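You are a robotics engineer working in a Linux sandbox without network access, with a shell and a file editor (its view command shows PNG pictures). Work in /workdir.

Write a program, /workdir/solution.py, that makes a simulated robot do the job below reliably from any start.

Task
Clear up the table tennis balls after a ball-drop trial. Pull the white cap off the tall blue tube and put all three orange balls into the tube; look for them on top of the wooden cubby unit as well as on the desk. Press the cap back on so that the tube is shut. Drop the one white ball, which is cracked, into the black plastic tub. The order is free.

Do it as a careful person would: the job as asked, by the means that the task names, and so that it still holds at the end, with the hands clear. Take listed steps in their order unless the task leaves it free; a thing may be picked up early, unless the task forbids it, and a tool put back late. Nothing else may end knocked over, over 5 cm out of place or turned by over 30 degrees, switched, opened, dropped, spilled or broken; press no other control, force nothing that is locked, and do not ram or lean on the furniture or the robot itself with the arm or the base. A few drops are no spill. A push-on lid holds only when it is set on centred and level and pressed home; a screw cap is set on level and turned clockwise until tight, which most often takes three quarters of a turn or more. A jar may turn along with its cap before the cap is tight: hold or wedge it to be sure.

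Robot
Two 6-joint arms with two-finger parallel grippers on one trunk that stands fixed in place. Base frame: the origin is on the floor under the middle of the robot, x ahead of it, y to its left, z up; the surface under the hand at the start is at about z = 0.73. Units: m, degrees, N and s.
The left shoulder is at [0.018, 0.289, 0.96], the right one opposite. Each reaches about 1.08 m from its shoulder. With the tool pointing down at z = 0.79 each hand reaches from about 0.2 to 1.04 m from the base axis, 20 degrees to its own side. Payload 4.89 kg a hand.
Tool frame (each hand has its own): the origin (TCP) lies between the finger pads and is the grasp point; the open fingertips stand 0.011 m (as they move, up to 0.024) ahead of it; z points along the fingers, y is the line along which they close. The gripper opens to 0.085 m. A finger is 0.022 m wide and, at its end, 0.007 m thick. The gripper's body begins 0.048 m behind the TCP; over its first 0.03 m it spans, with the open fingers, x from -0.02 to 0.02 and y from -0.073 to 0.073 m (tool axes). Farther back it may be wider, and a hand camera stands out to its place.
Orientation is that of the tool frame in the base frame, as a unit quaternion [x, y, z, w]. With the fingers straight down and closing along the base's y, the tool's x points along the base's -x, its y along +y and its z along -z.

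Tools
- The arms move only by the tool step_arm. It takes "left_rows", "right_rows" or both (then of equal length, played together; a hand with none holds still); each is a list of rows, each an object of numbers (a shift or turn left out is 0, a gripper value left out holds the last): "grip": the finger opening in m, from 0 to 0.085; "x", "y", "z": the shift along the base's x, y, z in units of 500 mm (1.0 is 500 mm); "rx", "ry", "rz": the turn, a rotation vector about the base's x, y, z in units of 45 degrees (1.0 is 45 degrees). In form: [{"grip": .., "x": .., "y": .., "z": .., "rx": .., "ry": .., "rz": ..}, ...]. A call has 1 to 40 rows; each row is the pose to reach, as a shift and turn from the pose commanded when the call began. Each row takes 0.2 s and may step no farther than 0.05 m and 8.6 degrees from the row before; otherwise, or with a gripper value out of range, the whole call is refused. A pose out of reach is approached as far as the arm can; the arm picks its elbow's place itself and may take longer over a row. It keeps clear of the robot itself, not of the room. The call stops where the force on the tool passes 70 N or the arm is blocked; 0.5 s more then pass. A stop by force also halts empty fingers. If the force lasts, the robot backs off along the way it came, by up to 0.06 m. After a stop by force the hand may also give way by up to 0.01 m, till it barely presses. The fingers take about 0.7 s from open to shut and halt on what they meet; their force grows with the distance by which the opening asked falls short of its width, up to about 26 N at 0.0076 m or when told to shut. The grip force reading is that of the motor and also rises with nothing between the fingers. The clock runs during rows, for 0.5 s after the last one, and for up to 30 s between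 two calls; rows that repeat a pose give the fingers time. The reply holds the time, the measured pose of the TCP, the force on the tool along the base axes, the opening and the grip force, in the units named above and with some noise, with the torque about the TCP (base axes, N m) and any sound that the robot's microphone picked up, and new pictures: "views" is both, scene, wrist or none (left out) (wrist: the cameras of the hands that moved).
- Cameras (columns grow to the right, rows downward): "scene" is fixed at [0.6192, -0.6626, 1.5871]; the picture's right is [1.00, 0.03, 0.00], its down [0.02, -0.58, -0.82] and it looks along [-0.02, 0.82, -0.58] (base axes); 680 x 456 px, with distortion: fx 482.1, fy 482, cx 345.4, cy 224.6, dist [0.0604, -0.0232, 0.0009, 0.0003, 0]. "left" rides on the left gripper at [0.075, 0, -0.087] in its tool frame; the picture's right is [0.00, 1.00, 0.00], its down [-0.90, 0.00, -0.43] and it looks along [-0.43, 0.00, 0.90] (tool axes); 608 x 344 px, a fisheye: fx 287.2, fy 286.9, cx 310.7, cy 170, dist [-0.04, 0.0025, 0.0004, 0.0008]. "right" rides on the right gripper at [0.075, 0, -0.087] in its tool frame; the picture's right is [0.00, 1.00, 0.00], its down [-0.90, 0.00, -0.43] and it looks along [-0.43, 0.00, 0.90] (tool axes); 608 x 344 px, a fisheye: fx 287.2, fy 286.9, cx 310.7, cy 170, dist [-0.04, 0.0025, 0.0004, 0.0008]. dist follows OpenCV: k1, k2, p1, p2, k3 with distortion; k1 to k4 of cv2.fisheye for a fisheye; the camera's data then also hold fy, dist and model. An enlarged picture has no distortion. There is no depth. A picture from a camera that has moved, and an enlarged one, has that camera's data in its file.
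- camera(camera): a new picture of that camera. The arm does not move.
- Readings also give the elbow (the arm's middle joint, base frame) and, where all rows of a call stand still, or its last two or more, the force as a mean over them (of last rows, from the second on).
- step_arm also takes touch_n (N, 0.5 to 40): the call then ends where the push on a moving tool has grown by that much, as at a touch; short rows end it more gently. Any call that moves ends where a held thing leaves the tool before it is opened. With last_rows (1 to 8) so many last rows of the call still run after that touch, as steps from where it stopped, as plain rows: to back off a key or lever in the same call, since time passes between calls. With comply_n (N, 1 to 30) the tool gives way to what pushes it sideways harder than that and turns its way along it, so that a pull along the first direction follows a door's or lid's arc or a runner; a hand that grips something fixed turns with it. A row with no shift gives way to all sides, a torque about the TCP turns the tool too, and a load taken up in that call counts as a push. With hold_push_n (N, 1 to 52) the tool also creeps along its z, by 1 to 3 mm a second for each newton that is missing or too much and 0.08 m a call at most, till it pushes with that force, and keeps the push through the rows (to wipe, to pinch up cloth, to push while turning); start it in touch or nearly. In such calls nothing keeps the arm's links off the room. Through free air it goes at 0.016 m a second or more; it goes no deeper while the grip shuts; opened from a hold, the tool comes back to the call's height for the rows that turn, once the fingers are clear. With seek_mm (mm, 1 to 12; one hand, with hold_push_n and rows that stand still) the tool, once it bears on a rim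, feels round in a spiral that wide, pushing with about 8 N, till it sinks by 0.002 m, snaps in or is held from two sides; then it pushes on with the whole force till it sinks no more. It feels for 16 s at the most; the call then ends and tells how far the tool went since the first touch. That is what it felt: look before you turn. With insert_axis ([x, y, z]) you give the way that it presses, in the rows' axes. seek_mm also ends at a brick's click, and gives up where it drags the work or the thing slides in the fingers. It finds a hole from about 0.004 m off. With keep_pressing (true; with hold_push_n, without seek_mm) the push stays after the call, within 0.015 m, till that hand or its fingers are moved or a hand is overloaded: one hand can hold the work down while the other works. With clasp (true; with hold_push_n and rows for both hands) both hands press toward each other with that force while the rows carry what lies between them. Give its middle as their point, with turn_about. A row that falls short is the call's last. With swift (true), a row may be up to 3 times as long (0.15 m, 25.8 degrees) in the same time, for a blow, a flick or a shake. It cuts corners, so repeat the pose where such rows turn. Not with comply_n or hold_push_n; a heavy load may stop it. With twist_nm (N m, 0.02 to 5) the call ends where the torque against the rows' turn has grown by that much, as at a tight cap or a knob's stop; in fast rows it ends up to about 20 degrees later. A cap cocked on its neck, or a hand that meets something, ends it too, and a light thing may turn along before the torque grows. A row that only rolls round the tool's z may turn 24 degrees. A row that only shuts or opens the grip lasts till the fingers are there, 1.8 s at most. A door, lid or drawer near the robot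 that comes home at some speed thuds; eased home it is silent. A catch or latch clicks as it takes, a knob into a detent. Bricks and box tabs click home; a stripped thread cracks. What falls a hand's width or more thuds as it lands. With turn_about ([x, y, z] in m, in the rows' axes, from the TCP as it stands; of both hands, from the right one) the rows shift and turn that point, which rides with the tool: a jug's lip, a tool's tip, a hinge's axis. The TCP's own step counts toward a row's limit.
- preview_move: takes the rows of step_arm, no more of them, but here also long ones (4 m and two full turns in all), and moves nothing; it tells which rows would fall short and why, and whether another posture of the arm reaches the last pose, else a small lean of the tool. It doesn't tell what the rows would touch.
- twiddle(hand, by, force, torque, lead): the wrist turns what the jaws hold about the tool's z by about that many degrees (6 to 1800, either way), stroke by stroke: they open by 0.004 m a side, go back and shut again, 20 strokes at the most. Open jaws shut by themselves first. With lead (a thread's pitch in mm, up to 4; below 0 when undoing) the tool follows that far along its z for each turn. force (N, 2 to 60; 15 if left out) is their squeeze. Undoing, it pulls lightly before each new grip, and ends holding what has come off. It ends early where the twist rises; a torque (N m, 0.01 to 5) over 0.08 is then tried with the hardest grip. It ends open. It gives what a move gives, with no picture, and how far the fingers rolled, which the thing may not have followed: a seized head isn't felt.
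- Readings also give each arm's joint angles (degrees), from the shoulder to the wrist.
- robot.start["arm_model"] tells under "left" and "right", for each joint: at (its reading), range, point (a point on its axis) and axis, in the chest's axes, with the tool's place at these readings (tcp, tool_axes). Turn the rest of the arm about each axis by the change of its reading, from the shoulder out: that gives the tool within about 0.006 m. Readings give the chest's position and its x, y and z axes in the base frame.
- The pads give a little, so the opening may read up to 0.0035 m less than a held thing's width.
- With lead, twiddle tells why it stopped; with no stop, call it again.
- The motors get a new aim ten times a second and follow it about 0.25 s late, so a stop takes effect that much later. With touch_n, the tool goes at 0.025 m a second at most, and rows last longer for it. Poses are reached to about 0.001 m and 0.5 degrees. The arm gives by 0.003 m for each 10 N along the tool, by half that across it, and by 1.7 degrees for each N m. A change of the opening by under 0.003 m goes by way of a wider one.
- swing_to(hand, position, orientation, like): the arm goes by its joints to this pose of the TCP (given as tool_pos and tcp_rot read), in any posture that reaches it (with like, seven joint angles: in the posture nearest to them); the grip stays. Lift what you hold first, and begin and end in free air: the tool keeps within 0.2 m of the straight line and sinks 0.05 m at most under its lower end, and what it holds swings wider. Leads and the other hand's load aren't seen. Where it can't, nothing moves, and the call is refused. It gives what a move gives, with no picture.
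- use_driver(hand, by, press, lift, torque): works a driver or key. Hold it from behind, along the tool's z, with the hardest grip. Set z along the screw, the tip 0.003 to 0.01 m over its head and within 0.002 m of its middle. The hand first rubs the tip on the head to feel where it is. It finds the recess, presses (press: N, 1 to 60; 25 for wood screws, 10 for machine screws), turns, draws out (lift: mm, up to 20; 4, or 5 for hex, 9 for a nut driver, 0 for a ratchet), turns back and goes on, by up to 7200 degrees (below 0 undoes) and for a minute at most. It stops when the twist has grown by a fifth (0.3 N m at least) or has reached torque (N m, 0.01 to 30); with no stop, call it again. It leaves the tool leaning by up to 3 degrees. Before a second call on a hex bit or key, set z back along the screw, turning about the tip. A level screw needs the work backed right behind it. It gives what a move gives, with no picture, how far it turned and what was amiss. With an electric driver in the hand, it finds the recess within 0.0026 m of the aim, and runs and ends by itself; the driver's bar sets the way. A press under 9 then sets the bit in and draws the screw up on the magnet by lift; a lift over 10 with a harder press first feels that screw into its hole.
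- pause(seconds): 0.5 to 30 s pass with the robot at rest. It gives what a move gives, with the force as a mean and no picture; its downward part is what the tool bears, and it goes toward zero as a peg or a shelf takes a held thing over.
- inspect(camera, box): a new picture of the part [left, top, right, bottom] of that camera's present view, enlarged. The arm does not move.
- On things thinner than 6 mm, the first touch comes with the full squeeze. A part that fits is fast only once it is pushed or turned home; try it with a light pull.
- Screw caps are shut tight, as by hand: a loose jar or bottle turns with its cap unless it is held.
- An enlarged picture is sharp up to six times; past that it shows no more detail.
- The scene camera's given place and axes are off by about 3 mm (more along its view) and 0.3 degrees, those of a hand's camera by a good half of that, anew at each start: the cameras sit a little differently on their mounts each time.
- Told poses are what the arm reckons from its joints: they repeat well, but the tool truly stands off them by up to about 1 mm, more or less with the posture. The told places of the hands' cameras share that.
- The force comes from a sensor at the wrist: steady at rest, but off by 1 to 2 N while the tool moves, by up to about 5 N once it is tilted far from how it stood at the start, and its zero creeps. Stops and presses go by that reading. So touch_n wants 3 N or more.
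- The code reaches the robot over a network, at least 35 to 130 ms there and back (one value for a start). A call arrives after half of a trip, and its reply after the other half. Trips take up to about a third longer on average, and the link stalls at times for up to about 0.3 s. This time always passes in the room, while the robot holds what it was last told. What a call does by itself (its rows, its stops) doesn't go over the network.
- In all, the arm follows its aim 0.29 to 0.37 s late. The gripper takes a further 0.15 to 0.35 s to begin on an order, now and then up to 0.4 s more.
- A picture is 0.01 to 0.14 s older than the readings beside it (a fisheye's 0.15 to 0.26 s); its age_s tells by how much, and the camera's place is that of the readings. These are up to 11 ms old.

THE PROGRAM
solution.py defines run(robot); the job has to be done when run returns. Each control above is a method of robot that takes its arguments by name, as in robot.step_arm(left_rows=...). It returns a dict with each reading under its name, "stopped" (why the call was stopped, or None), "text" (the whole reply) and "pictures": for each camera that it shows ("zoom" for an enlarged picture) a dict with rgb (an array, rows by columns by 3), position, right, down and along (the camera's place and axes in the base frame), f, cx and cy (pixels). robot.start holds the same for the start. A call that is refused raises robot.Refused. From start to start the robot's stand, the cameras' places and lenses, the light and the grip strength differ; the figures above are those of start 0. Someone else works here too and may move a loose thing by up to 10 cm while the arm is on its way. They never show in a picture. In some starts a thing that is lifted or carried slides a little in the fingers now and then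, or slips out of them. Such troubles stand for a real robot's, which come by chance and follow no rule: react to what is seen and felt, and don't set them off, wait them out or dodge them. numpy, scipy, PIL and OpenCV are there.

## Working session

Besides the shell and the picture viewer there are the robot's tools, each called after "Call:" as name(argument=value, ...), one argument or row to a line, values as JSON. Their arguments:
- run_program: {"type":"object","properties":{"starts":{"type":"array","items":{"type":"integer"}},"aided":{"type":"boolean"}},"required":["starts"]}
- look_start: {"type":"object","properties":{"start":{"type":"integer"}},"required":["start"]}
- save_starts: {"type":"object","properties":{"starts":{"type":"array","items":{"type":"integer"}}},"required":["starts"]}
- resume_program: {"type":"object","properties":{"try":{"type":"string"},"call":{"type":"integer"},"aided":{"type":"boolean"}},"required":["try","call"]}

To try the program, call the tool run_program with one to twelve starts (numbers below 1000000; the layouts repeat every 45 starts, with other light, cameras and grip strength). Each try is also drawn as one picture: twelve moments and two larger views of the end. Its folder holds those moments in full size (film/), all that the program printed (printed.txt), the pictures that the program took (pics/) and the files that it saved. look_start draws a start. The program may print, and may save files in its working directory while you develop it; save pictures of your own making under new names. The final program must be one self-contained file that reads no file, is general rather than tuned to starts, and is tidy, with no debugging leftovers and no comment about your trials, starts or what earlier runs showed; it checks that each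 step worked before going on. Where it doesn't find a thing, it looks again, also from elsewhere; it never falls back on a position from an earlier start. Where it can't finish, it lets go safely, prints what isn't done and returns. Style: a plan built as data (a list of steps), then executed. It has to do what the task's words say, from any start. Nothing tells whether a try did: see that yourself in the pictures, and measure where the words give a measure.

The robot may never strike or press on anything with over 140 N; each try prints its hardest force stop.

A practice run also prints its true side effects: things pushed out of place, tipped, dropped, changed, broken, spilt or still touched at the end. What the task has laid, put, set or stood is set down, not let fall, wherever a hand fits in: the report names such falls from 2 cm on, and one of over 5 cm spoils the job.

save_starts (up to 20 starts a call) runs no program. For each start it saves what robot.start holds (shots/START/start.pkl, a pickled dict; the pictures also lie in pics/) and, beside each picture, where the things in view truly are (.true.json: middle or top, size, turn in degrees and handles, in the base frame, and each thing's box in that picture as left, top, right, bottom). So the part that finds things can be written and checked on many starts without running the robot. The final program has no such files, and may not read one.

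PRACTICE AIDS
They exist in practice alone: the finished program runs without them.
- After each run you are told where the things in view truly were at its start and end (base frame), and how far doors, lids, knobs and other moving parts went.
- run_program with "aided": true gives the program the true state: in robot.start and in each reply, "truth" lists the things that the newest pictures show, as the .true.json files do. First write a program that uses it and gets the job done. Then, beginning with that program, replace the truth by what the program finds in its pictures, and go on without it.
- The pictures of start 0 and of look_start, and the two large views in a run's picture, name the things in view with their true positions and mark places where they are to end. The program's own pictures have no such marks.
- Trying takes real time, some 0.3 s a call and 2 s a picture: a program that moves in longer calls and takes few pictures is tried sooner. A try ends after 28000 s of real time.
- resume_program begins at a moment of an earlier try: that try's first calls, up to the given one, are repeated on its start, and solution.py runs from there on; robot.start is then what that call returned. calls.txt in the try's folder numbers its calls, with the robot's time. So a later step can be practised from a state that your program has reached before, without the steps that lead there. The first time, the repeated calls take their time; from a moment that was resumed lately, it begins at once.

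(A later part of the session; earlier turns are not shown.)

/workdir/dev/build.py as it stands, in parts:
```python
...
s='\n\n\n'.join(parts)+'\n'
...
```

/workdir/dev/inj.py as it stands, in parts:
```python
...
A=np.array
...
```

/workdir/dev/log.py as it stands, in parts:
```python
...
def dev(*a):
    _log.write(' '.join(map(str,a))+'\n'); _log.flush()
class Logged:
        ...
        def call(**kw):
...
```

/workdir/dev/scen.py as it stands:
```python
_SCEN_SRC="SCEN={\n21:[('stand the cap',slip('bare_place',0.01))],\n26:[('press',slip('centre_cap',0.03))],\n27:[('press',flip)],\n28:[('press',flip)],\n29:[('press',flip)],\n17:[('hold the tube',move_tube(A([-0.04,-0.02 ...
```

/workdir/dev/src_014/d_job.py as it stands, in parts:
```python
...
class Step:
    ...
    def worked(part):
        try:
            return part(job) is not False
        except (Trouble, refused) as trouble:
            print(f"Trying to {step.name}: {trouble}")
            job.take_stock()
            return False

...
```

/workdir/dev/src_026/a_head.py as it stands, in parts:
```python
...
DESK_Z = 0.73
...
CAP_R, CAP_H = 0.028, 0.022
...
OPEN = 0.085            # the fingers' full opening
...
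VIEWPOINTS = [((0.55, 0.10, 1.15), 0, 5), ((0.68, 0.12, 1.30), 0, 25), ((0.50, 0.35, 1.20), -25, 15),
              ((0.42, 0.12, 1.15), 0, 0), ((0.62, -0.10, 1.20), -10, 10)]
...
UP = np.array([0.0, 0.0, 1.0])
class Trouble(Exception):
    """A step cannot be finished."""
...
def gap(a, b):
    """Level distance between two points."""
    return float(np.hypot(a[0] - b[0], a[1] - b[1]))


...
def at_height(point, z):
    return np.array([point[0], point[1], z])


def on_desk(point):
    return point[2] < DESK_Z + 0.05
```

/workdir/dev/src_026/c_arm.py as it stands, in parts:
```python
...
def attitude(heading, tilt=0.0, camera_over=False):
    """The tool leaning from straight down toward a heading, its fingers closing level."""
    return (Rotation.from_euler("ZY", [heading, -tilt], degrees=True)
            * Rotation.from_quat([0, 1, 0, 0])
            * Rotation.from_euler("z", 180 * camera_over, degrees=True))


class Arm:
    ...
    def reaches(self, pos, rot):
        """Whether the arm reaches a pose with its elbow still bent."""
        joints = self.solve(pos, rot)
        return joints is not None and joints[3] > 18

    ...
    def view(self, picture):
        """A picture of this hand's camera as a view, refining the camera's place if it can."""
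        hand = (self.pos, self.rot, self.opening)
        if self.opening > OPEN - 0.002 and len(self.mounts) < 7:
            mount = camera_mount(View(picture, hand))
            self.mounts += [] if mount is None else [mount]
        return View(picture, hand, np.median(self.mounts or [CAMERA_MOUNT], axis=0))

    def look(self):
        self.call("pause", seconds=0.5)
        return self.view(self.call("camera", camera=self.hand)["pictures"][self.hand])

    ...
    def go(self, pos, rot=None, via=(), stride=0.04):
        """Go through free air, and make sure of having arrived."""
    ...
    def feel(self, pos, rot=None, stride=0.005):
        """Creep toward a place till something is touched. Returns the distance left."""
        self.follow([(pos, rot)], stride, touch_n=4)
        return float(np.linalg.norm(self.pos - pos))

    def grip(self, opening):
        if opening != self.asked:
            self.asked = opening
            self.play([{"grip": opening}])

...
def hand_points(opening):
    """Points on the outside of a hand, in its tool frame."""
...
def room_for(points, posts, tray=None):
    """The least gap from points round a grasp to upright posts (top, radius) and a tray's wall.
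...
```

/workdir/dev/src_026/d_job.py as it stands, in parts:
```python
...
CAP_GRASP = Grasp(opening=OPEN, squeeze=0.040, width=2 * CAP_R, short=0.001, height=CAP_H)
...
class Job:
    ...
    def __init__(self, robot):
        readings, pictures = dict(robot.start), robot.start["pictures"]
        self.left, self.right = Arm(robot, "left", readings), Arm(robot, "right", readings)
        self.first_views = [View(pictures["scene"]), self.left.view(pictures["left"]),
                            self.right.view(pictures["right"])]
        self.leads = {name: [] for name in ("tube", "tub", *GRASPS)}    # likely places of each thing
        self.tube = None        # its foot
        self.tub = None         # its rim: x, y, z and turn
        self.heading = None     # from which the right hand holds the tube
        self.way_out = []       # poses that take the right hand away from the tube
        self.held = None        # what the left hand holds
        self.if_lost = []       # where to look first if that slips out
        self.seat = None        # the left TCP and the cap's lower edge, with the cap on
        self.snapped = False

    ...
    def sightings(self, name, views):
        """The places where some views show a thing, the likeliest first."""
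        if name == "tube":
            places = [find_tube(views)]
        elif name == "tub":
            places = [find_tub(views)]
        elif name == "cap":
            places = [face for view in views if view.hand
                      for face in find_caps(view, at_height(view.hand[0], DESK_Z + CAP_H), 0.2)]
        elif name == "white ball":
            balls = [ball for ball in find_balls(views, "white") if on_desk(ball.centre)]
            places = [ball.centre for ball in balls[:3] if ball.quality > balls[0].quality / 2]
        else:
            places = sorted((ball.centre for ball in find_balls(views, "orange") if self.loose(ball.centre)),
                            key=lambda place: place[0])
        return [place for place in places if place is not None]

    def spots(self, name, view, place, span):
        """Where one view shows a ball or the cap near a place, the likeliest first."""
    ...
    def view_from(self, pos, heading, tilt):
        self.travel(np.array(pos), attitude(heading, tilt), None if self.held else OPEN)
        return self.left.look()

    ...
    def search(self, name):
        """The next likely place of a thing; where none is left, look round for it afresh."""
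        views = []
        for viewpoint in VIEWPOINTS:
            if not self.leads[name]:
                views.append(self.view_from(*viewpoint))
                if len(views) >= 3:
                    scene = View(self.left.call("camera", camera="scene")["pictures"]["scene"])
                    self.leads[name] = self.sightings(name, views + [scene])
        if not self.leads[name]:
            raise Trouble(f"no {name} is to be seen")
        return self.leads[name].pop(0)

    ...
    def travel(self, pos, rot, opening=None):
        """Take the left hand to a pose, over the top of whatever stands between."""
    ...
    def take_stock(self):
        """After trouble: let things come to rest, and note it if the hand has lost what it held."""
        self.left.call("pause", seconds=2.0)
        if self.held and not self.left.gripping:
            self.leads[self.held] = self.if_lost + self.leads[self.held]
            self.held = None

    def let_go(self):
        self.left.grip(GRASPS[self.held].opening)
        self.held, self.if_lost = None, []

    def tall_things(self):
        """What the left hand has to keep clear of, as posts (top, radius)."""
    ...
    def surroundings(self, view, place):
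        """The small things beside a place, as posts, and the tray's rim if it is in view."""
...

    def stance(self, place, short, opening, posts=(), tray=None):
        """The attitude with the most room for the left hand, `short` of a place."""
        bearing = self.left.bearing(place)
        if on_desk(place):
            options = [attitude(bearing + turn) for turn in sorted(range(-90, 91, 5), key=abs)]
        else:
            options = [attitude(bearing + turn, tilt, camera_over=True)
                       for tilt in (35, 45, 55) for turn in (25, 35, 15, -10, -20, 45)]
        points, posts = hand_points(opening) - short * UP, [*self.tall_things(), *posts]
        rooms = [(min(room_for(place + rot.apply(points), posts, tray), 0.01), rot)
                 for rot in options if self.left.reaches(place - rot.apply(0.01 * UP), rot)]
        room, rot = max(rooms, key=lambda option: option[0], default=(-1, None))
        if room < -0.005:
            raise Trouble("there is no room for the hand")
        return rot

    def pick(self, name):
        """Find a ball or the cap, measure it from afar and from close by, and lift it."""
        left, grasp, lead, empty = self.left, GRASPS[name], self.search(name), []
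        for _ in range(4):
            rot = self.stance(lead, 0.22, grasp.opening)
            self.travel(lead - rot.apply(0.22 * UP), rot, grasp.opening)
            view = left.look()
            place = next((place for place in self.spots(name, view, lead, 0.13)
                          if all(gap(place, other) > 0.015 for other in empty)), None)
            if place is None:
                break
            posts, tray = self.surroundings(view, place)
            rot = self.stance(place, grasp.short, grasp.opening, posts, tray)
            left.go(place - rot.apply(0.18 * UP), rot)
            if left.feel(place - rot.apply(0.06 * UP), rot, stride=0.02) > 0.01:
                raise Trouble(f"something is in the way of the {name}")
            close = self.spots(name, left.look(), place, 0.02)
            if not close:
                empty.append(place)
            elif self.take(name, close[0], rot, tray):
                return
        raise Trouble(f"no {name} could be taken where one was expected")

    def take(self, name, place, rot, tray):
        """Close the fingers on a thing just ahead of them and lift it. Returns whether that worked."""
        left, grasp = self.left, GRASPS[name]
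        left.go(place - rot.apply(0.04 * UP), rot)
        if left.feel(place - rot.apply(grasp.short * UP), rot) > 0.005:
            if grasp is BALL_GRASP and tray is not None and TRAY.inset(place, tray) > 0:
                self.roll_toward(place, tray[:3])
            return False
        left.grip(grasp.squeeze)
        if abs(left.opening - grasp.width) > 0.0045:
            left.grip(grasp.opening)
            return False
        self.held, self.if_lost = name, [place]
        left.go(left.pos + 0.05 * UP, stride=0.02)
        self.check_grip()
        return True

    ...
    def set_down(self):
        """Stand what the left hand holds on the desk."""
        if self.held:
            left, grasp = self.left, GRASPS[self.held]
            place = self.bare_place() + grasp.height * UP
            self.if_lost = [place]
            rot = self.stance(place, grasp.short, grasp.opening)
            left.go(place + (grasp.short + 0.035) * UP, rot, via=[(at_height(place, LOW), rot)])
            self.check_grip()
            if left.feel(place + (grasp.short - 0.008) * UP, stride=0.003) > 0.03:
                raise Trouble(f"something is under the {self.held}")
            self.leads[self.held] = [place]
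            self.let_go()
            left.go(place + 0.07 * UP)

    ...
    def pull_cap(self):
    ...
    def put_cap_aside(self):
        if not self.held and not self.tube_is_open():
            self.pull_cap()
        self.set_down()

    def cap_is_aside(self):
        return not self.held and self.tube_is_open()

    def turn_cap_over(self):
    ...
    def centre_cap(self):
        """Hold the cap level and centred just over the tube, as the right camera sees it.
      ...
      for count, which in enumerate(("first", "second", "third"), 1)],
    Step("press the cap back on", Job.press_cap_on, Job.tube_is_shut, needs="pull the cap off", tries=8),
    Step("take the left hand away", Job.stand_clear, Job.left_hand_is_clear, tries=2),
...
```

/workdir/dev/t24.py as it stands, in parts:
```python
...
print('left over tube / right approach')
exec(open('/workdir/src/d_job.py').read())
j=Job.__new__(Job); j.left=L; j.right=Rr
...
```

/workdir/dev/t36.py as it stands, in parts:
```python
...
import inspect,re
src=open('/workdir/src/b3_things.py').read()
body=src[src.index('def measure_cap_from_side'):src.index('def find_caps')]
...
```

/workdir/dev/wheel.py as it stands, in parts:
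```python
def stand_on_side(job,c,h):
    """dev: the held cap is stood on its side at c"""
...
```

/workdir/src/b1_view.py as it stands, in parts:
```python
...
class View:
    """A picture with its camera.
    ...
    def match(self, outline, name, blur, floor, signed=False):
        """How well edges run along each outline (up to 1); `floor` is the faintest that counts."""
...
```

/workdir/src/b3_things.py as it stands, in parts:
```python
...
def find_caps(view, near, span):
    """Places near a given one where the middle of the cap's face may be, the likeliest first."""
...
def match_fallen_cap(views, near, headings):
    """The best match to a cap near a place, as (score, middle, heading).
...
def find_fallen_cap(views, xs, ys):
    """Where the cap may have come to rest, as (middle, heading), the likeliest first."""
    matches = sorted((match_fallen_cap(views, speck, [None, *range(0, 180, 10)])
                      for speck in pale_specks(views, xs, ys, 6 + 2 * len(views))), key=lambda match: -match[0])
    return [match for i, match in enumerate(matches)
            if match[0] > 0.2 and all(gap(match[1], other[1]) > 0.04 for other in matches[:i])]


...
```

```bash
cd /workdir; cat src/c_arm.py; for f in wheel.py mkinj.sh scen.txt inj.py startmap.py log.py wrap.py; do echo "--- $f"; cat dev/$f; done
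```

```text
# ---------------------------------------------------------------------------
# Arms
# ---------------------------------------------------------------------------

def attitude(heading, tilt=0.0, camera_over=False):
    """The tool leaning from straight down toward a heading, its fingers closing level."""
    return (Rotation.from_euler("ZY", [heading, -tilt], degrees=True)
            * Rotation.from_quat([0, 1, 0, 0])
            * Rotation.from_euler("z", 180 * camera_over, degrees=True))


class Arm:
    """One arm: its readings, its kinematics and its moves."""

    JOINTS = [0, 1, 3, 4, 5, 6]
    # Postures: for working from above, and with the hand level and its camera on top, pointing
    # away from the arm's base or, for what stands too near for that, across.
    UPRIGHT = (20, 30, 0, 80, 110, 90, 0)
    LEVEL_OUTWARD = (0, 30, 0, 140, 80, -50, 0)
    LEVEL_ACROSS = (-25, 25, 0, 125, 90, 40, 0)

    def __init__(self, robot, hand, readings):
        self.robot, self.hand, self.readings = robot, hand, readings
        self.model = robot.start["arm_model"][hand]
        self.chest = np.array(robot.start["chest position"])
        self.limits = np.array(self.model["range"], float)
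        self.base = self.chest + self.model["point"][0]
        self.posture = Arm.UPRIGHT
        self.mounts = []        # estimates of the camera's place in the tool frame
        self.asked = OPEN       # the opening last asked for
        self.heard = ""

    @property
    def pos(self):
        return np.array(self.readings[self.hand + "_tool_pos"])

    @property
    def rot(self):
        return Rotation.from_quat(self.readings[self.hand + "_tcp_rot"])

    @property
    def opening(self):
        return self.readings[self.hand + "_opening"]

    @property
    def gripping(self):
        """Whether something keeps the fingers from closing as far as they were asked to."""
        return self.opening > self.asked + 0.004

    def bearing(self, point):
        """Heading of a point as seen from this arm's base."""
        return float(np.degrees(np.arctan2(point[1] - self.base[1], point[0] - self.base[0])))

    def forward(self, joints):
        """Tool position and rotation matrix, and each joint's point and axis."""
        turn, shift, points, axes = np.eye(3), self.chest, [], []
        for i in self.JOINTS:
            point, axis = np.array(self.model["point"][i]), unit(np.array(self.model["axis"][i]))
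            points.append(turn @ point + shift)
            axes.append(turn @ axis)
            own = cv2.Rodrigues(axis * np.radians(joints[i] - self.model["at"][i]))[0]
            shift, turn = shift + turn @ (point - own @ point), turn @ own
        return (turn @ self.model["tcp"] + shift, turn @ np.array(self.model["tool_axes"]).T,
                np.array(points), np.array(axes))

    def solve(self, pos, rot, posture=None, margin=8.0):
        """Joint angles near the present or another posture that reach a pose, or None."""
        joints, goal = np.array(posture or self.posture, float), rot.as_matrix()
        spin = goal.T @ self.forward(joints)[1]
        joints[6] += np.degrees(np.arctan2(spin[1, 0], spin[0, 0])) * -np.sign(
            np.dot(self.model["axis"][6], self.model["tool_axes"][2]))
        for _ in range(40):
            now, turn, points, axes = self.forward(joints)
            error = np.r_[pos - now, 0.3 * Rotation.from_matrix(goal @ turn.T).as_rotvec()]
            if np.linalg.norm(error) < 3e-4:
                joints[6] = (joints[6] + 180) % 360 - 180
                room = np.minimum(joints - self.limits[:, 0], self.limits[:, 1] - joints)
                return joints if room[self.JOINTS].min() >= margin else None
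            jacobian = np.hstack([np.cross(axes, now - points), 0.3 * axes]).T
            step = np.degrees(np.linalg.solve(jacobian.T @ jacobian + 1e-4 * np.eye(6),
                                              jacobian.T @ error))
            joints[self.JOINTS] += step * min(1.0, 20 / np.abs(step).max())
        return None

    def reaches(self, pos, rot):
        """Whether the arm reaches a pose with its elbow still bent."""
        joints = self.solve(pos, rot)
        return joints is not None and joints[3] > 18

    def drawn_in(self, pos, rot):
        """A place, moved toward the arm's base as far as it takes for the arm to reach it."""
        places = (pos - back * level(self.bearing(pos)) for back in np.arange(0, 0.2, 0.02))
        return next((place for place in places if self.reaches(place, rot)), pos)

    def call(self, control, **arguments):
        try:
            reply = getattr(self.robot, control)(**arguments)
        except self.robot.Refused as refusal:
            raise Trouble(f"{control} was refused: {refusal}") from refusal
        self.readings.update(reply)
        self.heard += " ".join(line for line in reply["text"].splitlines() if "heard" in line)
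        return reply

    def view(self, picture):
        """A picture of this hand's camera as a view, refining the camera's place if it can."""
        hand = (self.pos, self.rot, self.opening)
        if self.opening > OPEN - 0.002 and len(self.mounts) < 7:
            mount = camera_mount(View(picture, hand))
            self.mounts += [] if mount is None else [mount]
        return View(picture, hand, np.median(self.mounts or [CAMERA_MOUNT], axis=0))

    def look(self):
        self.call("pause", seconds=0.5)
        return self.view(self.call("camera", camera=self.hand)["pictures"][self.hand])

    def play(self, rows, **options):
        return self.call("step_arm", **{self.hand + "_rows": rows}, **options)

    def _leg(self, start, end, stride):
        """Poses along a straight leg; a large turn goes the way that the joints allow."""
        (p0, r0), (p1, r1) = start, end
        turn = (r1 * r0.inv()).as_rotvec()
        stops = [r0, r1]
        if np.linalg.norm(turn) > np.radians(20):
            q0, q1 = self.solve(p0, r0, margin=-5), self.solve(p1, r1, margin=0)
            if q0 is not None and q1 is not None:
                stops[1:1] = [Rotation.from_matrix(self.forward(q0 + (q1 - q0) * s)[1])
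                              for s in (0.25, 0.5, 0.75)]
        turns = [(b * a.inv()).as_rotvec() for a, b in zip(stops, stops[1:])]
        widest = np.degrees(max(np.linalg.norm(t) for t in turns)) * len(turns)
        count = max(1, int(np.ceil(max(np.linalg.norm(p1 - p0) / stride, widest / 8))))
        poses = []
        for share in np.arange(1, count + 1) / count:
            i = min(int(share * len(turns)), len(turns) - 1)
            poses.append((p0 + (p1 - p0) * share,
                          Rotation.from_rotvec(turns[i] * (share * len(turns) - i)) * stops[i]))
        return poses

    def follow(self, waypoints, stride=0.04, **options):
        """Go through (position, rotation) waypoints. Returns why it stopped, or None."""
        poses, last = [], (self.pos, self.rot)
        for pos, rot in waypoints:
            end = (np.array(pos, float), last[1] if rot is None else rot)
            poses += self._leg(last, end, stride)
            last = end
        origin = (self.pos, self.rot)
        while poses:
            rows = []
            for pos, rot in poses[:40]:
                turn = (rot * origin[1].inv()).as_rotvec(degrees=True)
                if np.linalg.norm(turn) > 170:
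                    break
                values = np.r_[(pos - origin[0]) / 0.5, turn / 45]
                rows.append(dict(zip(("x", "y", "z", "rx", "ry", "rz"), map(float, values))))
            stopped = self.play(rows, **options)["stopped"]
            if stopped:
                return stopped
            origin, poses = poses[len(rows) - 1], poses[len(rows):]
        return None

    def go(self, pos, rot=None, via=(), stride=0.04):
        """Go through free air, and make sure of having arrived."""
        for waypoints in ([*via, (pos, rot)], [(pos, rot)]):
            stopped = self.follow(waypoints, stride)
            if stopped:
                raise Trouble(f"the {self.hand} hand {stopped}")
            if np.linalg.norm(self.pos - pos) < 0.003:
                return
        raise Trouble(f"the {self.hand} hand cannot reach its place")

    def feel(self, pos, rot=None, stride=0.005):
        """Creep toward a place till something is touched. Returns the distance left."""
        self.follow([(pos, rot)], stride, touch_n=4)
        return float(np.linalg.norm(self.pos - pos))

    def grip(self, opening):
        if opening != self.asked:
            self.asked = opening
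            self.play([{"grip": opening}])

    def swing(self, pos, rot, posture):
        """Go to a pose by the joints, changing to another posture."""
        joints = self.solve(pos, rot, posture, margin=2)
        self.call("swing_to", hand=self.hand, position=pos.tolist(), orientation=rot.as_quat().tolist(),
                  like=list(map(float, posture if joints is None else joints)))
        self.posture = posture
        if np.linalg.norm(self.pos - pos) > 0.01:
            raise Trouble(f"the {self.hand} hand did not swing into place")


def hand_points(opening):
    """Points on the outside of a hand, in its tool frame."""
    half, tip, sides = opening / 2, finger_reach(opening), np.array([-1, 1])
    return np.vstack([
        box_corners((-0.011, 0, 0.011), sides * (half + 0.007), (tip,)),
        box_corners((-0.007, 0.007), sides * (half + 0.014), (tip - 0.005,)),
        box_corners((-0.015, 0.015), sides * (half + 0.031), (tip - 0.036,)),
        box_corners((-0.02, 0.02), (-0.073, 0, 0.073), (-0.048,)),
        box_corners((-0.04, 0, 0.04), (-0.04, 0, 0.04), (-0.08,)),
        box_corners((0.06, 0.1), (-0.025, 0.025), (-0.065,))])


def room_for(points, posts, tray=None):
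    """The least gap from points round a grasp to upright posts (top, radius) and a tray's wall.

    The wall is low and can be felt for, so it never counts as more than a slight overlap.
    """
    gaps = [[1.0]] + [np.hypot(*(points[points[:, 2] < top[2]] - top)[:, :2].T) - radius
                      for top, radius in posts]
    if tray is not None:
        inside = TRAY.inset(points, tray)[points[:, 2] < tray[2]]
        gaps.append(np.maximum(inside if inside.sum() > 0 else -inside - 0.005, -0.004))
    return float(np.concatenate(gaps).min())
--- wheel.py

def stand_on_side(job,c,h):
    """dev: the held cap is stood on its side at c"""
    left=job.left; flat=at_height(c,DESK_Z+CAP_H); r0=attitude(h,0,True)
    job.travel(flat+0.035*UP,r0); left.feel(flat-0.006*UP,stride=0.003); job.let_go()
    r1=attitude(h,-22,True); mid=at_height(left.pos,DESK_Z+CAP_H/2)
    left.go(mid-r1.apply(0.014*UP)+0.001*UP,r1,via=[(mid+0.04*UP,r1)],stride=0.01); left.grip(0.04); job.held='cap'
    r2=attitude(h,69,True); tcp=c-r2.apply(0.015*UP)
    left.go(tcp+0.02*UP,r2,via=[(mid+0.1*UP,r1),(mid+0.1*UP,r2)],stride=0.02); left.feel(tcp-0.004*UP,stride=0.002); left.grip(0.06); job.let_go()
    left.go(left.pos+0.1*UP,stride=0.02); left.go(at_height(c,LOW),r0)
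--- mkinj.sh
cd /workdir; python3 -c "
open('dev/scen.py','w').write('_SCEN_SRC=%r\n'%open('dev/scen.txt').read())"; python3 dev/build.py log.py wrap.py startmap.py scen.py inj.py
--- scen.txt
SCEN={
21:[('stand the cap',slip('bare_place',0.01))],
26:[('press',slip('centre_cap',0.03))],
27:[('press',flip)],
28:[('press',flip)],
29:[('press',flip)],
17:[('hold the tube',move_tube(A([-0.04,-0.02,0]))),('press',flip)],
}
--- inj.py
# dev: fault injection. SCEN maps a practice start to a list of faults.
_run2=run
def _tr(job,name):
    return [np.array(t['centre']) for t in job.left.robot.truth if t['name']==name]
def _put(job,place,name):
    left,g=job.left,GRASPS[name]; place=np.array(place,float)
    rot=job.stance(place,g.short,g.opening) if job.put_turn is None else attitude(left.bearing(place)+job.put_turn)
    ahead=rot.apply(UP); p=place-g.short*ahead
    job.travel(p+0.05*UP,rot); left.feel(p-0.006*UP,stride=0.003); job.let_go(); left.go(p-0.07*ahead)
def move_ball(name,which,delta,turn=None):
    def f(job):
        keep={k:list(v) for k,v in job.leads.items()}
        src=keep[name][which]; job.leads[name]=[src]; job.pick(name); job.put_turn=turn
        _put(job,job.if_lost[0]+np.array(delta),name); job.leads=keep
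        job.travel(np.array((0.5,0.35,1.2)),attitude(-25,15))
    return f
def move_tube(delta):
    def f(job):
        left=job.left; rot=attitude(left.bearing(job.tube)); face=job.tube+(CAP_SEAT+CAP_H)*UP
        job.travel(face+0.07*UP,rot,OPEN); face=find_caps(left.look(),face,0.012)[0]
        left.go(face+0.001*UP,rot,stride=0.015); left.grip(0.04); p=left.pos
        left.go(p+0.015*UP,stride=0.01); left.go(p+0.015*UP+delta,stride=0.02); left.feel(p+delta-0.003*UP,stride=0.003); left.grip(OPEN)
        left.go(left.pos+0.1*UP); job.travel(np.array((0.5,0.35,1.2)),attitude(-25,15))
    return f
def move_tray(delta):
    def f(job):
        left=job.left; w=job.leads['white ball'][0]; c=np.array([w[0]-0.036,w[1]+0.067,0.762])
        p=c+[0,0.098,0.008]; rot=attitude(0)
        job.travel(p+0.06*UP,rot,0.03); left.go(p,stride=0.01); left.grip(0.0); left.go(p+delta,stride=0.004); left.grip(0.03); left.go(left.pos+0.1*UP)
        job.travel(np.array((0.5,0.35,1.2)),attitude(-25,15))
    return f
def forget(*names):
    def f(job):
        for n in names:
            job.leads[n]=[]
            if n=='tub': job.tub=None
    return f
def wrong(name,delta):
    def f(job):
        if name=='tub': job.tub=job.tub+np.r_[delta,0]
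        else: job.leads[name][0]=job.leads[name][0]+delta
    return f
def slip(stage,height):
    """the next go() called from `stage` while holding loses the thing `height` along its way"""
    def f(job):
        left=job.left; go=left.go
        def g(pos,rot=None,via=(),stride=0.04):
            st=[x.function for x in _in.stack(0)[1:4]]
            if job.held and stage in st[:3]:
                del left.go
                first=np.array(via[0][0] if via else pos); d=first-left.pos
                go(left.pos+d/max(np.linalg.norm(d),1e-6)*min(height,np.linalg.norm(d)),stride=stride); dev('!! SLIP',job.held,left.pos)
                left.play([{'grip':min(OPEN,left.opening+0.012)}]); left.play([{}]*4)
                go(pos,rot,via,stride); left.play([{'grip':left.asked}]); return
            go(pos,rot,via,stride)
        left.go=g
    return f
def far_error(delta):
    def f(job):
        spot=job.spots
        def g(*a):
            del job.spots; return [p+delta for p in spot(*a)]
        job.spots=g
    return f
def cap_error(delta):
    def f(job):
        cc=job.centre_cap
        def g():
            del job.centre_cap; home=cc(); job.left.go(job.left.pos+delta); return home+delta
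        job.centre_cap=g
    return f
def flip(job):
    job.pick('cap'); home=job.centre_cap(); job.left.go(home+0.006*UP,stride=0.003); job.turn_cap_over(); job.set_down()
A=np.array
exec(_SCEN_SRC)
def run(robot):
    p=robot.start['pictures']
    n=_STARTS[tuple(round(float(x),4) for x in p['scene']['position'])+(round(p['left']['f'],1),)]
    todo=list(SCEN.get(n,[]))
    def before(job,step):
        for item in list(todo):
            if item[0] in step.name:
                todo.remove(item); dev('!! inject at',item[0]); item[1](job); dev('!! injected')
    globals()['before_step']=before
    _run2(robot)
--- startmap.py
_STARTS={(0.6192, -0.6626, 1.5871, 287.2): 0, (1.0637, 0.4228, 1.7373, 287.2): 1, (0.933, -0.4583, 1.6661, 287.2): 2, (1.3222, -0.0858, 1.6271, 287.2): 3, (0.4483, 1.1688, 1.7078, 287.2): 4, (0.9067, -0.3598, 1.7519, 287.2): 5, (0.8406, 0.7499, 1.485, 287.2): 6, (0.8563, 0.6006, 1.7156, 287.2): 7, (0.9999, -0.6703, 1.9441, 287.2): 8, (0.9255, -0.6586, 1.5258, 287.2): 9, (0.5959, 1.2067, 1.6378, 287.2): 10, (0.9815, 0.6594, 2.0495, 287.2): 11, (0.7591, 0.7494, 1.6205, 287.2): 12, (0.8235, 0.598, 1.7495, 287.2): 13, (0.8248, 0.8072, 1.5075, 287.2): 14, (0.6072, 0.8637, 1.5283, 287.2): 15, (0.8256, 0.8648, 1.4795, 287.2): 16, (0.5617, -0.6408, 1.5637, 287.2): 17, (0.7516, -0.5872, 1.6793, 287.2): 18, (0.8434, 0.8554, 1.5109, 287.2): 19, (0.9036, 1.0716, 1.722, 287.2): 20, (1.0156, 1.0255, 1.6954, 287.2): 21, (0.9427, 0.7826, 1.5078, 287.2): 22, (0.8584, 0.7756, 1.5128, 287.2): 23, (0.2457, 0.7742, 1.5438, 287.2): 24, (0.9124, 1.0823, 1.7057, 287.2): 25, (0.9563, -0.6435, 1.9579, 287.2): 26, (1.3307, 0.092, 1.5424, 287.2): 27, (0.5255, -0.4199, 1.745, 287.2): 28, (0.7332, 1.0807, 1.6957, 287.2): 29, (1.1218, 0.1179, 1.7632, 287.2): 30, (0.5307, -0.6032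, 1.605, 287.2): 31, (0.8458, 0.5876, 1.7352, 287.2): 32, (0.2145, 1.0886, 1.638, 287.2): 33, (1.2585, 0.0616, 1.6436, 287.2): 34, (0.5091, 0.8106, 1.5401, 287.2): 35, (0.2519, 0.7127, 1.5542, 287.2): 36, (0.5798, -0.5066, 1.7356, 287.2): 37, (0.7744, -0.549, 1.6409, 287.2): 38, (0.7939, 0.5902, 1.7467, 287.2): 39, (0.6225, 0.8599, 1.5005, 287.2): 40, (0.6391, -0.5592, 1.6584, 287.2): 41, (0.6761, -0.4885, 1.7169, 287.2): 42, (0.8018, -0.5198, 1.6626, 287.2): 43, (1.0708, -0.8411, 1.731, 287.2): 44}
--- log.py
import pickle as _pk, time as _time
np.set_printoptions(precision=4,suppress=True,linewidth=200)
_log=open('log.txt','w')
def dev(*a):
    _log.write(' '.join(map(str,a))+'\n'); _log.flush()
class Logged:
    """dev wrapper: saves pictures with truth and prints calls"""
    def __init__(s,r):
        s.r=r; s.start=r.start; s.Refused=r.Refused; s.n=0; s.truth=r.start.get('truth'); s.tag=''; s.state={k:v for k,v in r.start.items() if k!='pictures'}; s.prev={}
    def __getattr__(s,name):
        def call(**kw):
            rep=getattr(s.r,name)(**kw); s.n+=1
            s.state.update({k:v for k,v in rep.items() if k!='pictures'})
            if rep.get('truth'):
                s.truth=rep['truth']
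            if rep.get('pictures'):
                d=dict(s.state); d['pictures']=rep['pictures']; d.pop('arm_model',None)
                _pk.dump(d,open('rep_%03d_%s_%s.pkl'%(s.n,s.tag,'+'.join(rep['pictures'])),'wb'))
                if rep.get('truth'):
                    k={}; out=[]
                    for t in rep['truth']:
                        nm={'table tennis ball':'O','cracked ball':'W','ball tube':'tube','ball tube cap':'cap','plastic tub':'tub','ball tray':'tray'}.get(t['name'])
                        if not nm: continue
                        k[nm]=k.get(nm,0)+1; key=nm+(str(k[nm]) if nm=='O' else ''); v=(tuple(t['centre']),t['tilt'] if nm in('cap','tube','tub') else 0)
                        if s.prev.get(key)!=v: out.append('%s=%s%s'%(key,list(v[0]),' tilt %d'%v[1] if v[1] else '')); s.prev[key]=v
                    if out: dev('   #%d truth'%s.n,' '.join(out))
            if 'clock' in rep and name not in('camera','pause') or 'heard' in rep['text']:
                h=kw.get('hand') or ('left' if 'left_rows' in kw else 'right' if 'right_rows' in kw else 'left')
                extra='|'.join(x for x in rep['text'].split('\n') if x and not x.startswith(('left_','right_','chest','clock','left joints','right joints','stopped')))
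                dev('   #%d %s %s %s t%.0f p%s F%s o%.4f g%.0f q6 %.0f %s %s'%(s.n,s.tag,name[:4],h[0],rep['clock'],rep[h+'_tool_pos'],rep[h+'_contact_force'],rep[h+'_opening'],rep[h+'_gripper_force'],rep[h+'_joint angles'][6],('STOP '+rep['stopped'][:110]) if rep['stopped'] else '',extra[:250]))
            return rep
        return call
--- wrap.py
# dev wrapper: logs the perception results
import inspect as _in
_run=run
def _short(v):
    if isinstance(v,Ball): return 'Ball(%s q%.2f)'%(v.centre,v.quality)
    if isinstance(v,Rotation): return 'att%s'%(v*Rotation.from_quat([0,1,0,0]).inv()).as_euler('ZYX',degrees=True).round()
    if isinstance(v,(list,tuple)): return '['+', '.join(_short(x) for x in v[:5])+']'
    if isinstance(v,(float,np.floating)): return '%.4f'%v
    return str(v)
def _spy(owner,name):
    f=owner[name] if isinstance(owner,dict) else getattr(owner,name)
    def g(*a,**k):
        t=_time.process_time(); r=f(*a,**k)
        if name!='measure_ball' or 'reach' in k: dev('      %s -> %s (%.1fs)'%(name,_short(r),_time.process_time()-t))
        return r
    if isinstance(owner,dict): owner[name]=g
    else: setattr(owner,name,g)
def run(robot):
    robot=Logged(robot); G=globals()
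    for n in('find_tube','find_rim','find_caps','find_balls','balls_near','count_in_tube','measure_cap_from_side','blue_height','measure_ball'): _spy(G,n)
    for n in('stance','bare_place'): _spy(Job,n)
    look=Arm.look
    def tagged(self):
        robot.tag='-'.join(f.function for f in _in.stack(0)[1:3][::-1]).replace('_','').replace('<lambda>','').replace('<genexpr>',''); return look(self)
    Arm.look=tagged
    def both(*a):
        import builtins; builtins.print(*[str(x)[:200] for x in a]); dev('!!',*a)
    G['print']=both
    co=carry_out
    def spy_step(job,step):
        dev('==',step.name); G.get('before_step',lambda *a:0)(job,step); return co(job,step)
    G['carry_out']=spy_step
    _run(robot)
```

```bash
cd /workdir; cat dev/e7.py; echo ------; cat dev/e6.py; echo -----; cat dev/t47.py; echo ----; cat dev/t48.py; ls runs | tail -30
```

```text
# dev: stand the cap on its side in several places and record views
def run(robot):
    robot=Logged(robot); job=Job(robot); left=job.left
    for i in (0,2,3): carry_out(job,PLAN[i])
    rng=np.random.default_rng(int(robot.start['pictures']['left']['rgb'].sum())%10000)
    def cap():
        robot.tag='x'; left.call('camera',camera='scene')
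        t=[t for t in robot.truth if t['name']=='ball tube cap']
        return (np.array(t[0]['centre']),t[0]['tilt']) if t else (None,None)
    def far(tag):
        for i,vp in enumerate(VIEWPOINTS):
            robot.tag='%s-far%d'%(tag,i); job.view_from(*vp)
        left.call('camera',camera='scene')
    y=job.tube[1]
    c=np.array([0.44,y+0.25,DESK_Z+CAP_R]); h=left.bearing(c)-75
    stand_on_side(job,c,h)
    tray=job.leads['white ball'][0]+[-0.036,0.067,0]
    places=[np.array([rng.uniform(0.36,0.46),y+rng.uniform(0.15,0.3),0]),np.array([tray[0]+0.02,tray[1]+0.15,0]),
            np.array([tray[0]-0.115,tray[1]+rng.uniform(-0.02,0.05),0]),np.array([tray[0]+0.025,tray[1]+0.045,0]),np.array([0.43,y+0.2,0])]
    for k in range(6):
        job.travel(np.array(VIEWPOINTS[2][0]),attitude(-25,15),OPEN)
        t,tilt=cap(); dev('cap',k,t,tilt,'heading',h)
        if t is None:
            left.look(); t=[np.array(t['centre']) for t in robot.truth if t['name']=='ball tube cap'][0]; tilt=90
        if not 60<tilt<120: dev('fell'); break
        c=t
        if k in (0,2,3): far('w%d_%d'%(k,h))
        lead=at_height(c,DESK_Z+CAP_H)+np.r_[rng.uniform(-0.05,0.05,2),0]; lead[1]=max(lead[1],y+0.12); lead[0]=min(lead[0],tray[0]+0.03)
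        robot.tag='w%d_%d-near'%(k,h); rot=job.stance(lead,0.22,OPEN); job.travel(lead-rot.apply(0.22*UP),rot,OPEN); left.look()
        pts=hand_points(OPEN)
        rot=max((attitude(h),attitude(h+180)),key=lambda r:min(room_for(c+r.apply(pts),job.tall_things()),0.01)+left.reaches(c,r)+0.001*rng.random())
        robot.tag='w%d_%d-close'%(k,h); left.go(c+0.18*UP,rot); left.feel(c+0.06*UP,stride=0.02); left.look()
        left.go(c+0.04*UP); left.feel(c+0.001*UP); left.grip(0.04); job.held='cap'; left.go(left.pos+0.05*UP,stride=0.02)
        robot.tag='w%d_%d-held'%(k,h); left.look()
        if k==5: break
        c=at_height(places[k],DESK_Z+CAP_R+0.002*(k==3))
        for _ in range(50):
            h=rng.uniform(-180,180) if k!=3 else rng.uniform(-30,30); rot=attitude(h)
            if left.reaches(c,rot) and room_for(c+rot.apply(pts),job.tall_things(),np.r_[tray[:2],DESK_Z+0.032,0])>0.002: break
        job.travel(c+0.04*UP,rot); left.feel(c-0.005*UP,stride=0.003); left.grip(0.064); job.let_go(); left.go(c+0.08*UP,stride=0.02)
    if job.held:
        robot.tag='lay'
        c=job.bare_place()+0.028*UP; rot=attitude(left.bearing(c)-70,50,True)
        left.go(c+0.035*UP,rot,via=[(at_height(c,LOW),rot)]); left.feel(c-0.009*UP,stride=0.003); job.let_go(); left.go(c+0.07*UP)
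    far('flat'); dev('end',cap())
------
def run(robot):
    robot=Logged(robot); job=Job(robot); right=job.right
    J=lambda: np.array(right.readings['right_joint angles'])
    job.left.go(np.array((0.5,0.35,1.2)),attitude(-25,15))
    right.go(np.array(RIGHT_ASIDE))
    for f in [(0.40,-0.12),(0.43,-0.19),(0.46,-0.21),(0.40,-0.07),(0.41,-0.04),(0.46,-0.08),(0.46,-0.12),(0.485,-0.12),(0.385,0.0),(0.50,-0.22),(0.535,-0.20),(0.535,-0.24),(0.41,-0.16),(0.435,-0.04)]:
        foot=np.array([*f,DESK_Z]); 
        try:
            h,P,poses=job.approach(foot); dev('== foot',f,'heading',h,P)
            right.swing(*poses[0],P); dev(J())
            right.go(*poses[2],via=[poses[1]]); dev(J())
            if gap(foot,(0.55,-0.12))>0.105: right.go(*poses[3],stride=0.012); dev(J())
            right.go(*poses[0],via=[poses[2],poses[1]],stride=0.02); dev(J())
        except Trouble as t:
            dev('!!',t); right.follow([(right.pos+0.1*UP,None)])
-----
import sys; _a=sys.argv; sys.argv=['','far','x']
exec(open('/workdir/dev/t44.py').read()); sys.argv=_a
def one(case):
    name,fs,c,h=case; views=[view_of(f) for f in fs]; t=time.time(); p=views[0].hand[0]
    if MODE=='far': r=find_fallen_cap(views,(0.25,0.9),(-0.45,0.6))
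    elif MODE=='near': r=find_fallen_cap(views,p[0]+np.array([-.15,.15]),p[1]+np.array([-.15,.15]))
    else: r=[match_fallen_cap(views,c+[0.005,-0.004,0],np.degrees(h)+7+np.arange(-24,25,4))]
    flat='' if MODE=='far' else ' FLAT '+str([round(1000*gap(f,c)) for f in find_caps(views[0],at_height(p,DESK_Z+CAP_H),0.13 if MODE=='near' else 0.02)])
    return '%-13s %.1fs '%(name,time.time()-t)+' '.join('**%.2f e%.0f %s**'%(sc,1000*gap(x,c),'flat' if tn is None else 'dh%.0f'%((tn-np.degrees(h or 0)+90)%180-90)) if gap(x,c)<0.035 else '%.2f(%.2f %.2f)'%(sc,x[0],x[1]) for sc,x,tn in r[:3])+flat
MODE=sys.argv[1]
with Pool(2) as p:
    for r in p.imap(one,cases(MODE)+(flats() if MODE=='far' else [])): print(r,flush=True)
----
import sys; _a=sys.argv; sys.argv=['','far','x']
exec(open('/workdir/dev/t44.py').read()); sys.argv=_a
def detail(v,m,h):
    pose,on=fit([v],lambda p,e:cap_on_side_outline(p[:3],np.degrees(p[3]),e),np.r_[m,np.radians(h)],[('tone',4,0.012),('tone',2,0.012)],slack=(0.01,0.01,0.002,0.3))
    o=cap_on_side_outline(m,h,v.origin)
    parts=[float(v.match(x,'fine',0.7,0.002)) for x in np.split(o,[12,24,36,41])]
    return 'on%.2f min%.2f'%(on,min(parts))
def one(case):
    name,fs,c,h=case; v=view_of(fs[0]); p=v.hand[0]; vn=view_of(sorted(glob.glob(fs[0].split('rep_')[0]+'rep_*_w%s_*near*'%name[-1]))[0])
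    s,m,hh=match_fallen_cap([v],c+[0.005,-0.004,0],np.degrees(h)+7+np.arange(-24,25,4))
    out='%-9s true %.2f %s two %.2f |'%(name,s,detail(v,m,hh),match_fallen_cap([v,vn],m,[hh-4,hh,hh+4])[0])
    for s0,m,hh in find_fallen_cap([vn],p[0]+np.array([-.12,.12]),p[1]+np.array([-.12,.12])):
        if gap(m,c)>0.05 and s0>0.35 and hh is not None and v.shows(v.project(m)):
            s,m,hh=match_fallen_cap([v],m,hh+np.arange(-24,25,4)); out+=' [%.2f %.2f %s two %.2f]'%(s0,s,detail(v,m,hh),match_fallen_cap([v,vn],m,[hh-4,hh,hh+4])[0])
    return out
with Pool(2) as p:
    for r in p.imap(one,cases('close')): print(r,flush=True)
024_start26
025_start17
025_start21
025_start26
025_start27
025_start28
025_start29
026_start101055
026_start146
026_start211156
026_start247
026_start3348
026_start4449
026_start45
026_start55550
026_start6651
026_start77752
026_start8853
026_start99954
027_start0
027_start1
027_start2
028_start0
028_start1
028_start101055
028_start247
028_start3
028_start55550
028_start6651
028_start7
```

```bash
cd /workdir; python3 - <<'EOF'
p='src/d_job.py'; s=open(p).read()
def rep(a,b):
    global s
    assert s.count(a)==1,(s.count(a),a); s=s.replace(a,b)
rep('''        self.if_lost = []       # where to look first if that slips out
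''','''        self.on_side = False    # whether that is the cap, taken as it stood on its side
        self.if_lost = []       # where to look first if that slips out
''')
rep('''            places = [face for view in views if view.hand
                      for face in find_caps(view, at_height(view.hand[0], DESK_Z + CAP_H), 0.2)]
''','''            matches = find_fallen_cap(views, (0.25, 0.8), (self.tube[1] - 0.15, 0.6))
            places = [at_height(middle, DESK_Z + CAP_H) for _, middle, _ in matches[:3]]
''')
rep('''        views = []
        for viewpoint in VIEWPOINTS:
            if not self.leads[name]:
                views.append(self.view_from(*viewpoint))
                if len(views) >= 3:
                    scene = View(self.left.call("camera", camera="scene")["pictures"]["scene"])
                    self.leads[name] = self.sightings(name, views + [scene])
''','''        if not self.leads[name]:
            views = [self.view_from(*viewpoint) for viewpoint in VIEWPOINTS]
            scene = View(self.left.call("camera", camera="scene")["pictures"]["scene"])
            self.leads[name] = self.sightings(name, views + [scene])
''')
rep('''            self.leads[self.held] = self.if_lost + self.leads[self.held]
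            self.held = None
''','''            self.leads[self.held] = self.if_lost + self.leads[self.held]
            self.held, self.on_side = None, False
''')
rep('''        self.held, self.if_lost = None, []

''','''        self.held, self.on_side, self.if_lost = None, False, []

''')
rep('''    def stance(self, place, short, opening, posts=(), tray=None):
        """The attitude with the most room for the left hand, `short` of a place."""
        bearing = self.left.bearing(place)
        if on_desk(place):
''','''    def stance(self, place, short, opening, posts=(), tray=None, along=None):
        """The attitude with the most room for the left hand, `short` of a place.

        With `along`, the fingers close across that heading.
        """
        bearing = self.left.bearing(place)
        if along is not None:
            options = [attitude(along), attitude(along + 180)]
        elif on_desk(place):
''')
rep('''            left.go(place - rot.apply(0.18 * UP), rot)
            if left.feel(place - rot.apply(0.06 * UP), rot, stride=0.02) > 0.01:
                raise Trouble(f"something is in the way of the {name}")
            close = self.spots(name, left.look(), place, 0.02)
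            if not close:
                empty.append(place)
            elif self.take(name, close[0], rot, tray):
                return
        raise Trouble(f"no {name} could be taken where one was expected")

    def take(self, name, place, rot, tray):
''','''            close = self.spots(name, self.look_closely(name, place, rot), place, 0.02)
            if not close:
                empty.append(place)
            elif self.take(name, close[0], rot, tray):
                return
        if name != "cap" or not self.pick_cap_on_side(view, lead):
            raise Trouble(f"no {name} could be taken where one was expected")

    def pick_cap_on_side(self, view, lead):
        """Lift the cap if a view shows it on its side near a place. Returns whether that worked."""
        span = np.array([-0.15, 0.15])
        matches = [match for match in find_fallen_cap([view], lead[0] + span, lead[1] + span)
                   if match[0] > 0.35 and match[2] is not None]
        for _, middle, heading in sorted(matches, key=lambda match: 2 * gap(match[1], lead) - match[0])[:3]:
            posts, tray = self.surroundings(view, middle)
            rot = self.stance(middle, CAP_GRASP.short, OPEN, posts, tray, along=heading)
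            self.travel(middle + 0.18 * UP, rot, OPEN)
            close = self.look_closely("cap", middle, rot)
            _, middle, axis = match_fallen_cap([close], middle, heading + np.arange(-24, 25, 4))
            if match_fallen_cap([close, view], middle, axis + np.array([-4, 0, 4]))[0] > 0.42:
                rot = Rotation.from_euler("z", axis - heading, degrees=True) * rot
                return self.take("cap", middle, rot, tray, on_side=True)
        return False

    def look_closely(self, name, place, rot):
        """Bring the open fingers up to a thing, feeling for whatever is in the way, and look."""
        self.left.go(place - rot.apply(0.18 * UP), rot)
        if self.left.feel(place - rot.apply(0.06 * UP), rot, stride=0.02) > 0.01:
            raise Trouble(f"something is in the way of the {name}")
        return self.left.look()

    def take(self, name, place, rot, tray, on_side=False):
''')
rep('''        self.held, self.if_lost = name, [place]
''','''        self.held, self.on_side, self.if_lost = name, on_side, [place]
''')
rep('''        """Stand what the left hand holds on the desk."""
''','''        """Stand what the left hand holds on the desk; a cap on its side is tipped so as to lie flat."""
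''')
rep('''            rot = self.stance(place, grasp.short, grasp.opening)
            left.go(place + (grasp.short + 0.035) * UP''','''            rot = (attitude(left.bearing(place) - 70, 50, camera_over=True) if self.on_side
                   else self.stance(place, grasp.short, grasp.opening))
            left.go(place + (grasp.short + 0.035) * UP''')
rep('''            self.pull_cap()
        home = self.centre_cap()
''','''            self.pull_cap()
        if self.on_side:
            self.set_down()
            raise Trouble("the cap stood on its side, and has been laid flat")
        home = self.centre_cap()
''')
rep('needs="pull the cap off", tries=8)','needs="pull the cap off", tries=10)')
open(p,'w').write(s)
p='src/b3_things.py'; s=open(p).read()
rep('as (middle, heading), the likeliest first.','as (score, middle, heading), the likeliest first.')
open(p,'w').write(s)
EOF
python3 dev/build.py log.py wrap.py; cat runs/026_start55550/calls.txt | sed -n 50,75p; cat runs/026_start55550/printed.txt
```

```text
1592 lines
50 80.8 s camera
51 82.0 s pause
52 82.1 s camera
53 84.5 s step_arm
54 86.6 s step_arm
55 89.1 s step_arm
56 90.2 s pause
57 90.3 s camera
58 91.5 s pause
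59 91.6 s camera
60 93.9 s step_arm
61 95.0 s pause
62 95.2 s camera
63 97.5 s step_arm
64 100.2 s pause
65 101.3 s pause
66 101.4 s camera
67 103.2 s step_arm
68 104.5 s step_arm
69 106.2 s step_arm
70 107.3 s pause
71 107.5 s camera
72 110.2 s step_arm
73 115.7 s step_arm
74 116.8 s pause
75 117.0 s camera
Trying to stand the cap on the desk: the left hand stopped in row 7 (left hand): the held thing left the tool; the commanded pose is now the measured one
Trying to press the cap back on: no cap could be taken where one was expected
Trying to press the cap back on: there is no room for the hand
Trying to press the cap back on: something is in the way of the cap
Trying to press the cap back on: there is no room for the hand
Trying to press the cap back on: no cap could be taken where one was expected
Trying to press the cap back on: there is no room for the hand
Trying to press the cap back on: something is in the way of the cap
Trying to press the cap back on: there is no room for the hand
Not done: press the cap back on
```

```bash
cd /workdir; cat > dev/wheel2.py <<'EOF'
def stash(job):
    job.tray0=job.leads['white ball'][0]+[-0.036,0.067,0]
def wheel(k,lead,seed):
    def f(job):
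        left=job.left; y=job.tube[1]; tray=job.tray0; rng=np.random.default_rng(seed)
        job.pick('cap')
        c=np.array([0.44,y+0.25,DESK_Z+CAP_R]); stand_on_side(job,c,left.bearing(c)-75)
        job.leads['cap']=[at_height(c,DESK_Z+CAP_H)+[0.03,-0.03,0]]
        job.pick('cap'); dev('!! picked; on side',job.on_side)
        if not job.on_side: return job.set_down()
        places=[np.array([rng.uniform(0.36,0.46),y+rng.uniform(0.15,0.3),0]),np.array([tray[0]+0.02,tray[1]+0.15,0]),
            np.array([tray[0]-0.115,tray[1]+rng.uniform(-0.02,0.05),0]),np.array([tray[0]+0.0,tray[1]+0.02,0]),np.array([0.43,y+0.2,0])]
        c=at_height(places[k],DESK_Z+CAP_R+0.002*(k==3)); pts=hand_points(OPEN)
        for _ in range(50):
            h=rng.uniform(-180,180) if k!=3 else rng.uniform(-30,30); rot=attitude(h)
            if left.reaches(c,rot) and room_for(c+rot.apply(pts),job.tall_things(),np.r_[tray[:2],DESK_Z+0.032,0])>0.002: break
        job.travel(c+0.04*UP,rot); left.feel(c-0.005*UP,stride=0.003); left.grip(0.064); job.let_go(); left.go(c+0.08*UP,stride=0.02)
        dev('!! cap on side at',c,h)
        job.leads['cap']=[] if lead is None else [at_height(c,DESK_Z+CAP_H)+A(lead)]
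    return f
EOF
cat > dev/scen.txt <<'EOF'
SCEN={
9:[('white',stash),('press',wheel(0,[0.06,0.05,0],1))],
10:[('white',stash),('press',wheel(1,None,2))],
11:[('white',stash),('press',wheel(2,[-0.05,0.06,0],3))],
12:[('white',stash),('press',wheel(3,None,4))],
13:[('white',stash),('press',wheel(4,[0.0,0.09,0],5))],
14:[('white',stash),('press',wheel(0,None,6))],
}
EOF
cat > dev/mkinj.sh <<'EOF'
cd /workdir; python3 -c "
open('dev/scen.py','w').write('_SCEN_SRC=%r\n'%open('dev/scen.txt').read())"; python3 dev/build.py log.py wrap.py startmap.py scen.py wheel.py wheel2.py inj.py
EOF
sed -i "s/n=_STARTS\[\(.*\)\]$/n=_STARTS.get(\1)/" dev/inj.py; grep -n "_STARTS" dev/inj.py
sed -i "s/'blue_height','measure_ball')/'blue_height','measure_ball','find_fallen_cap')/" dev/wrap.py
sh dev/mkinj.sh
```

```text
78:    n=_STARTS.get(tuple(round(float(x),4) for x in p['scene']['position'])+(round(p['left']['f'],1),))
1719 lines
```

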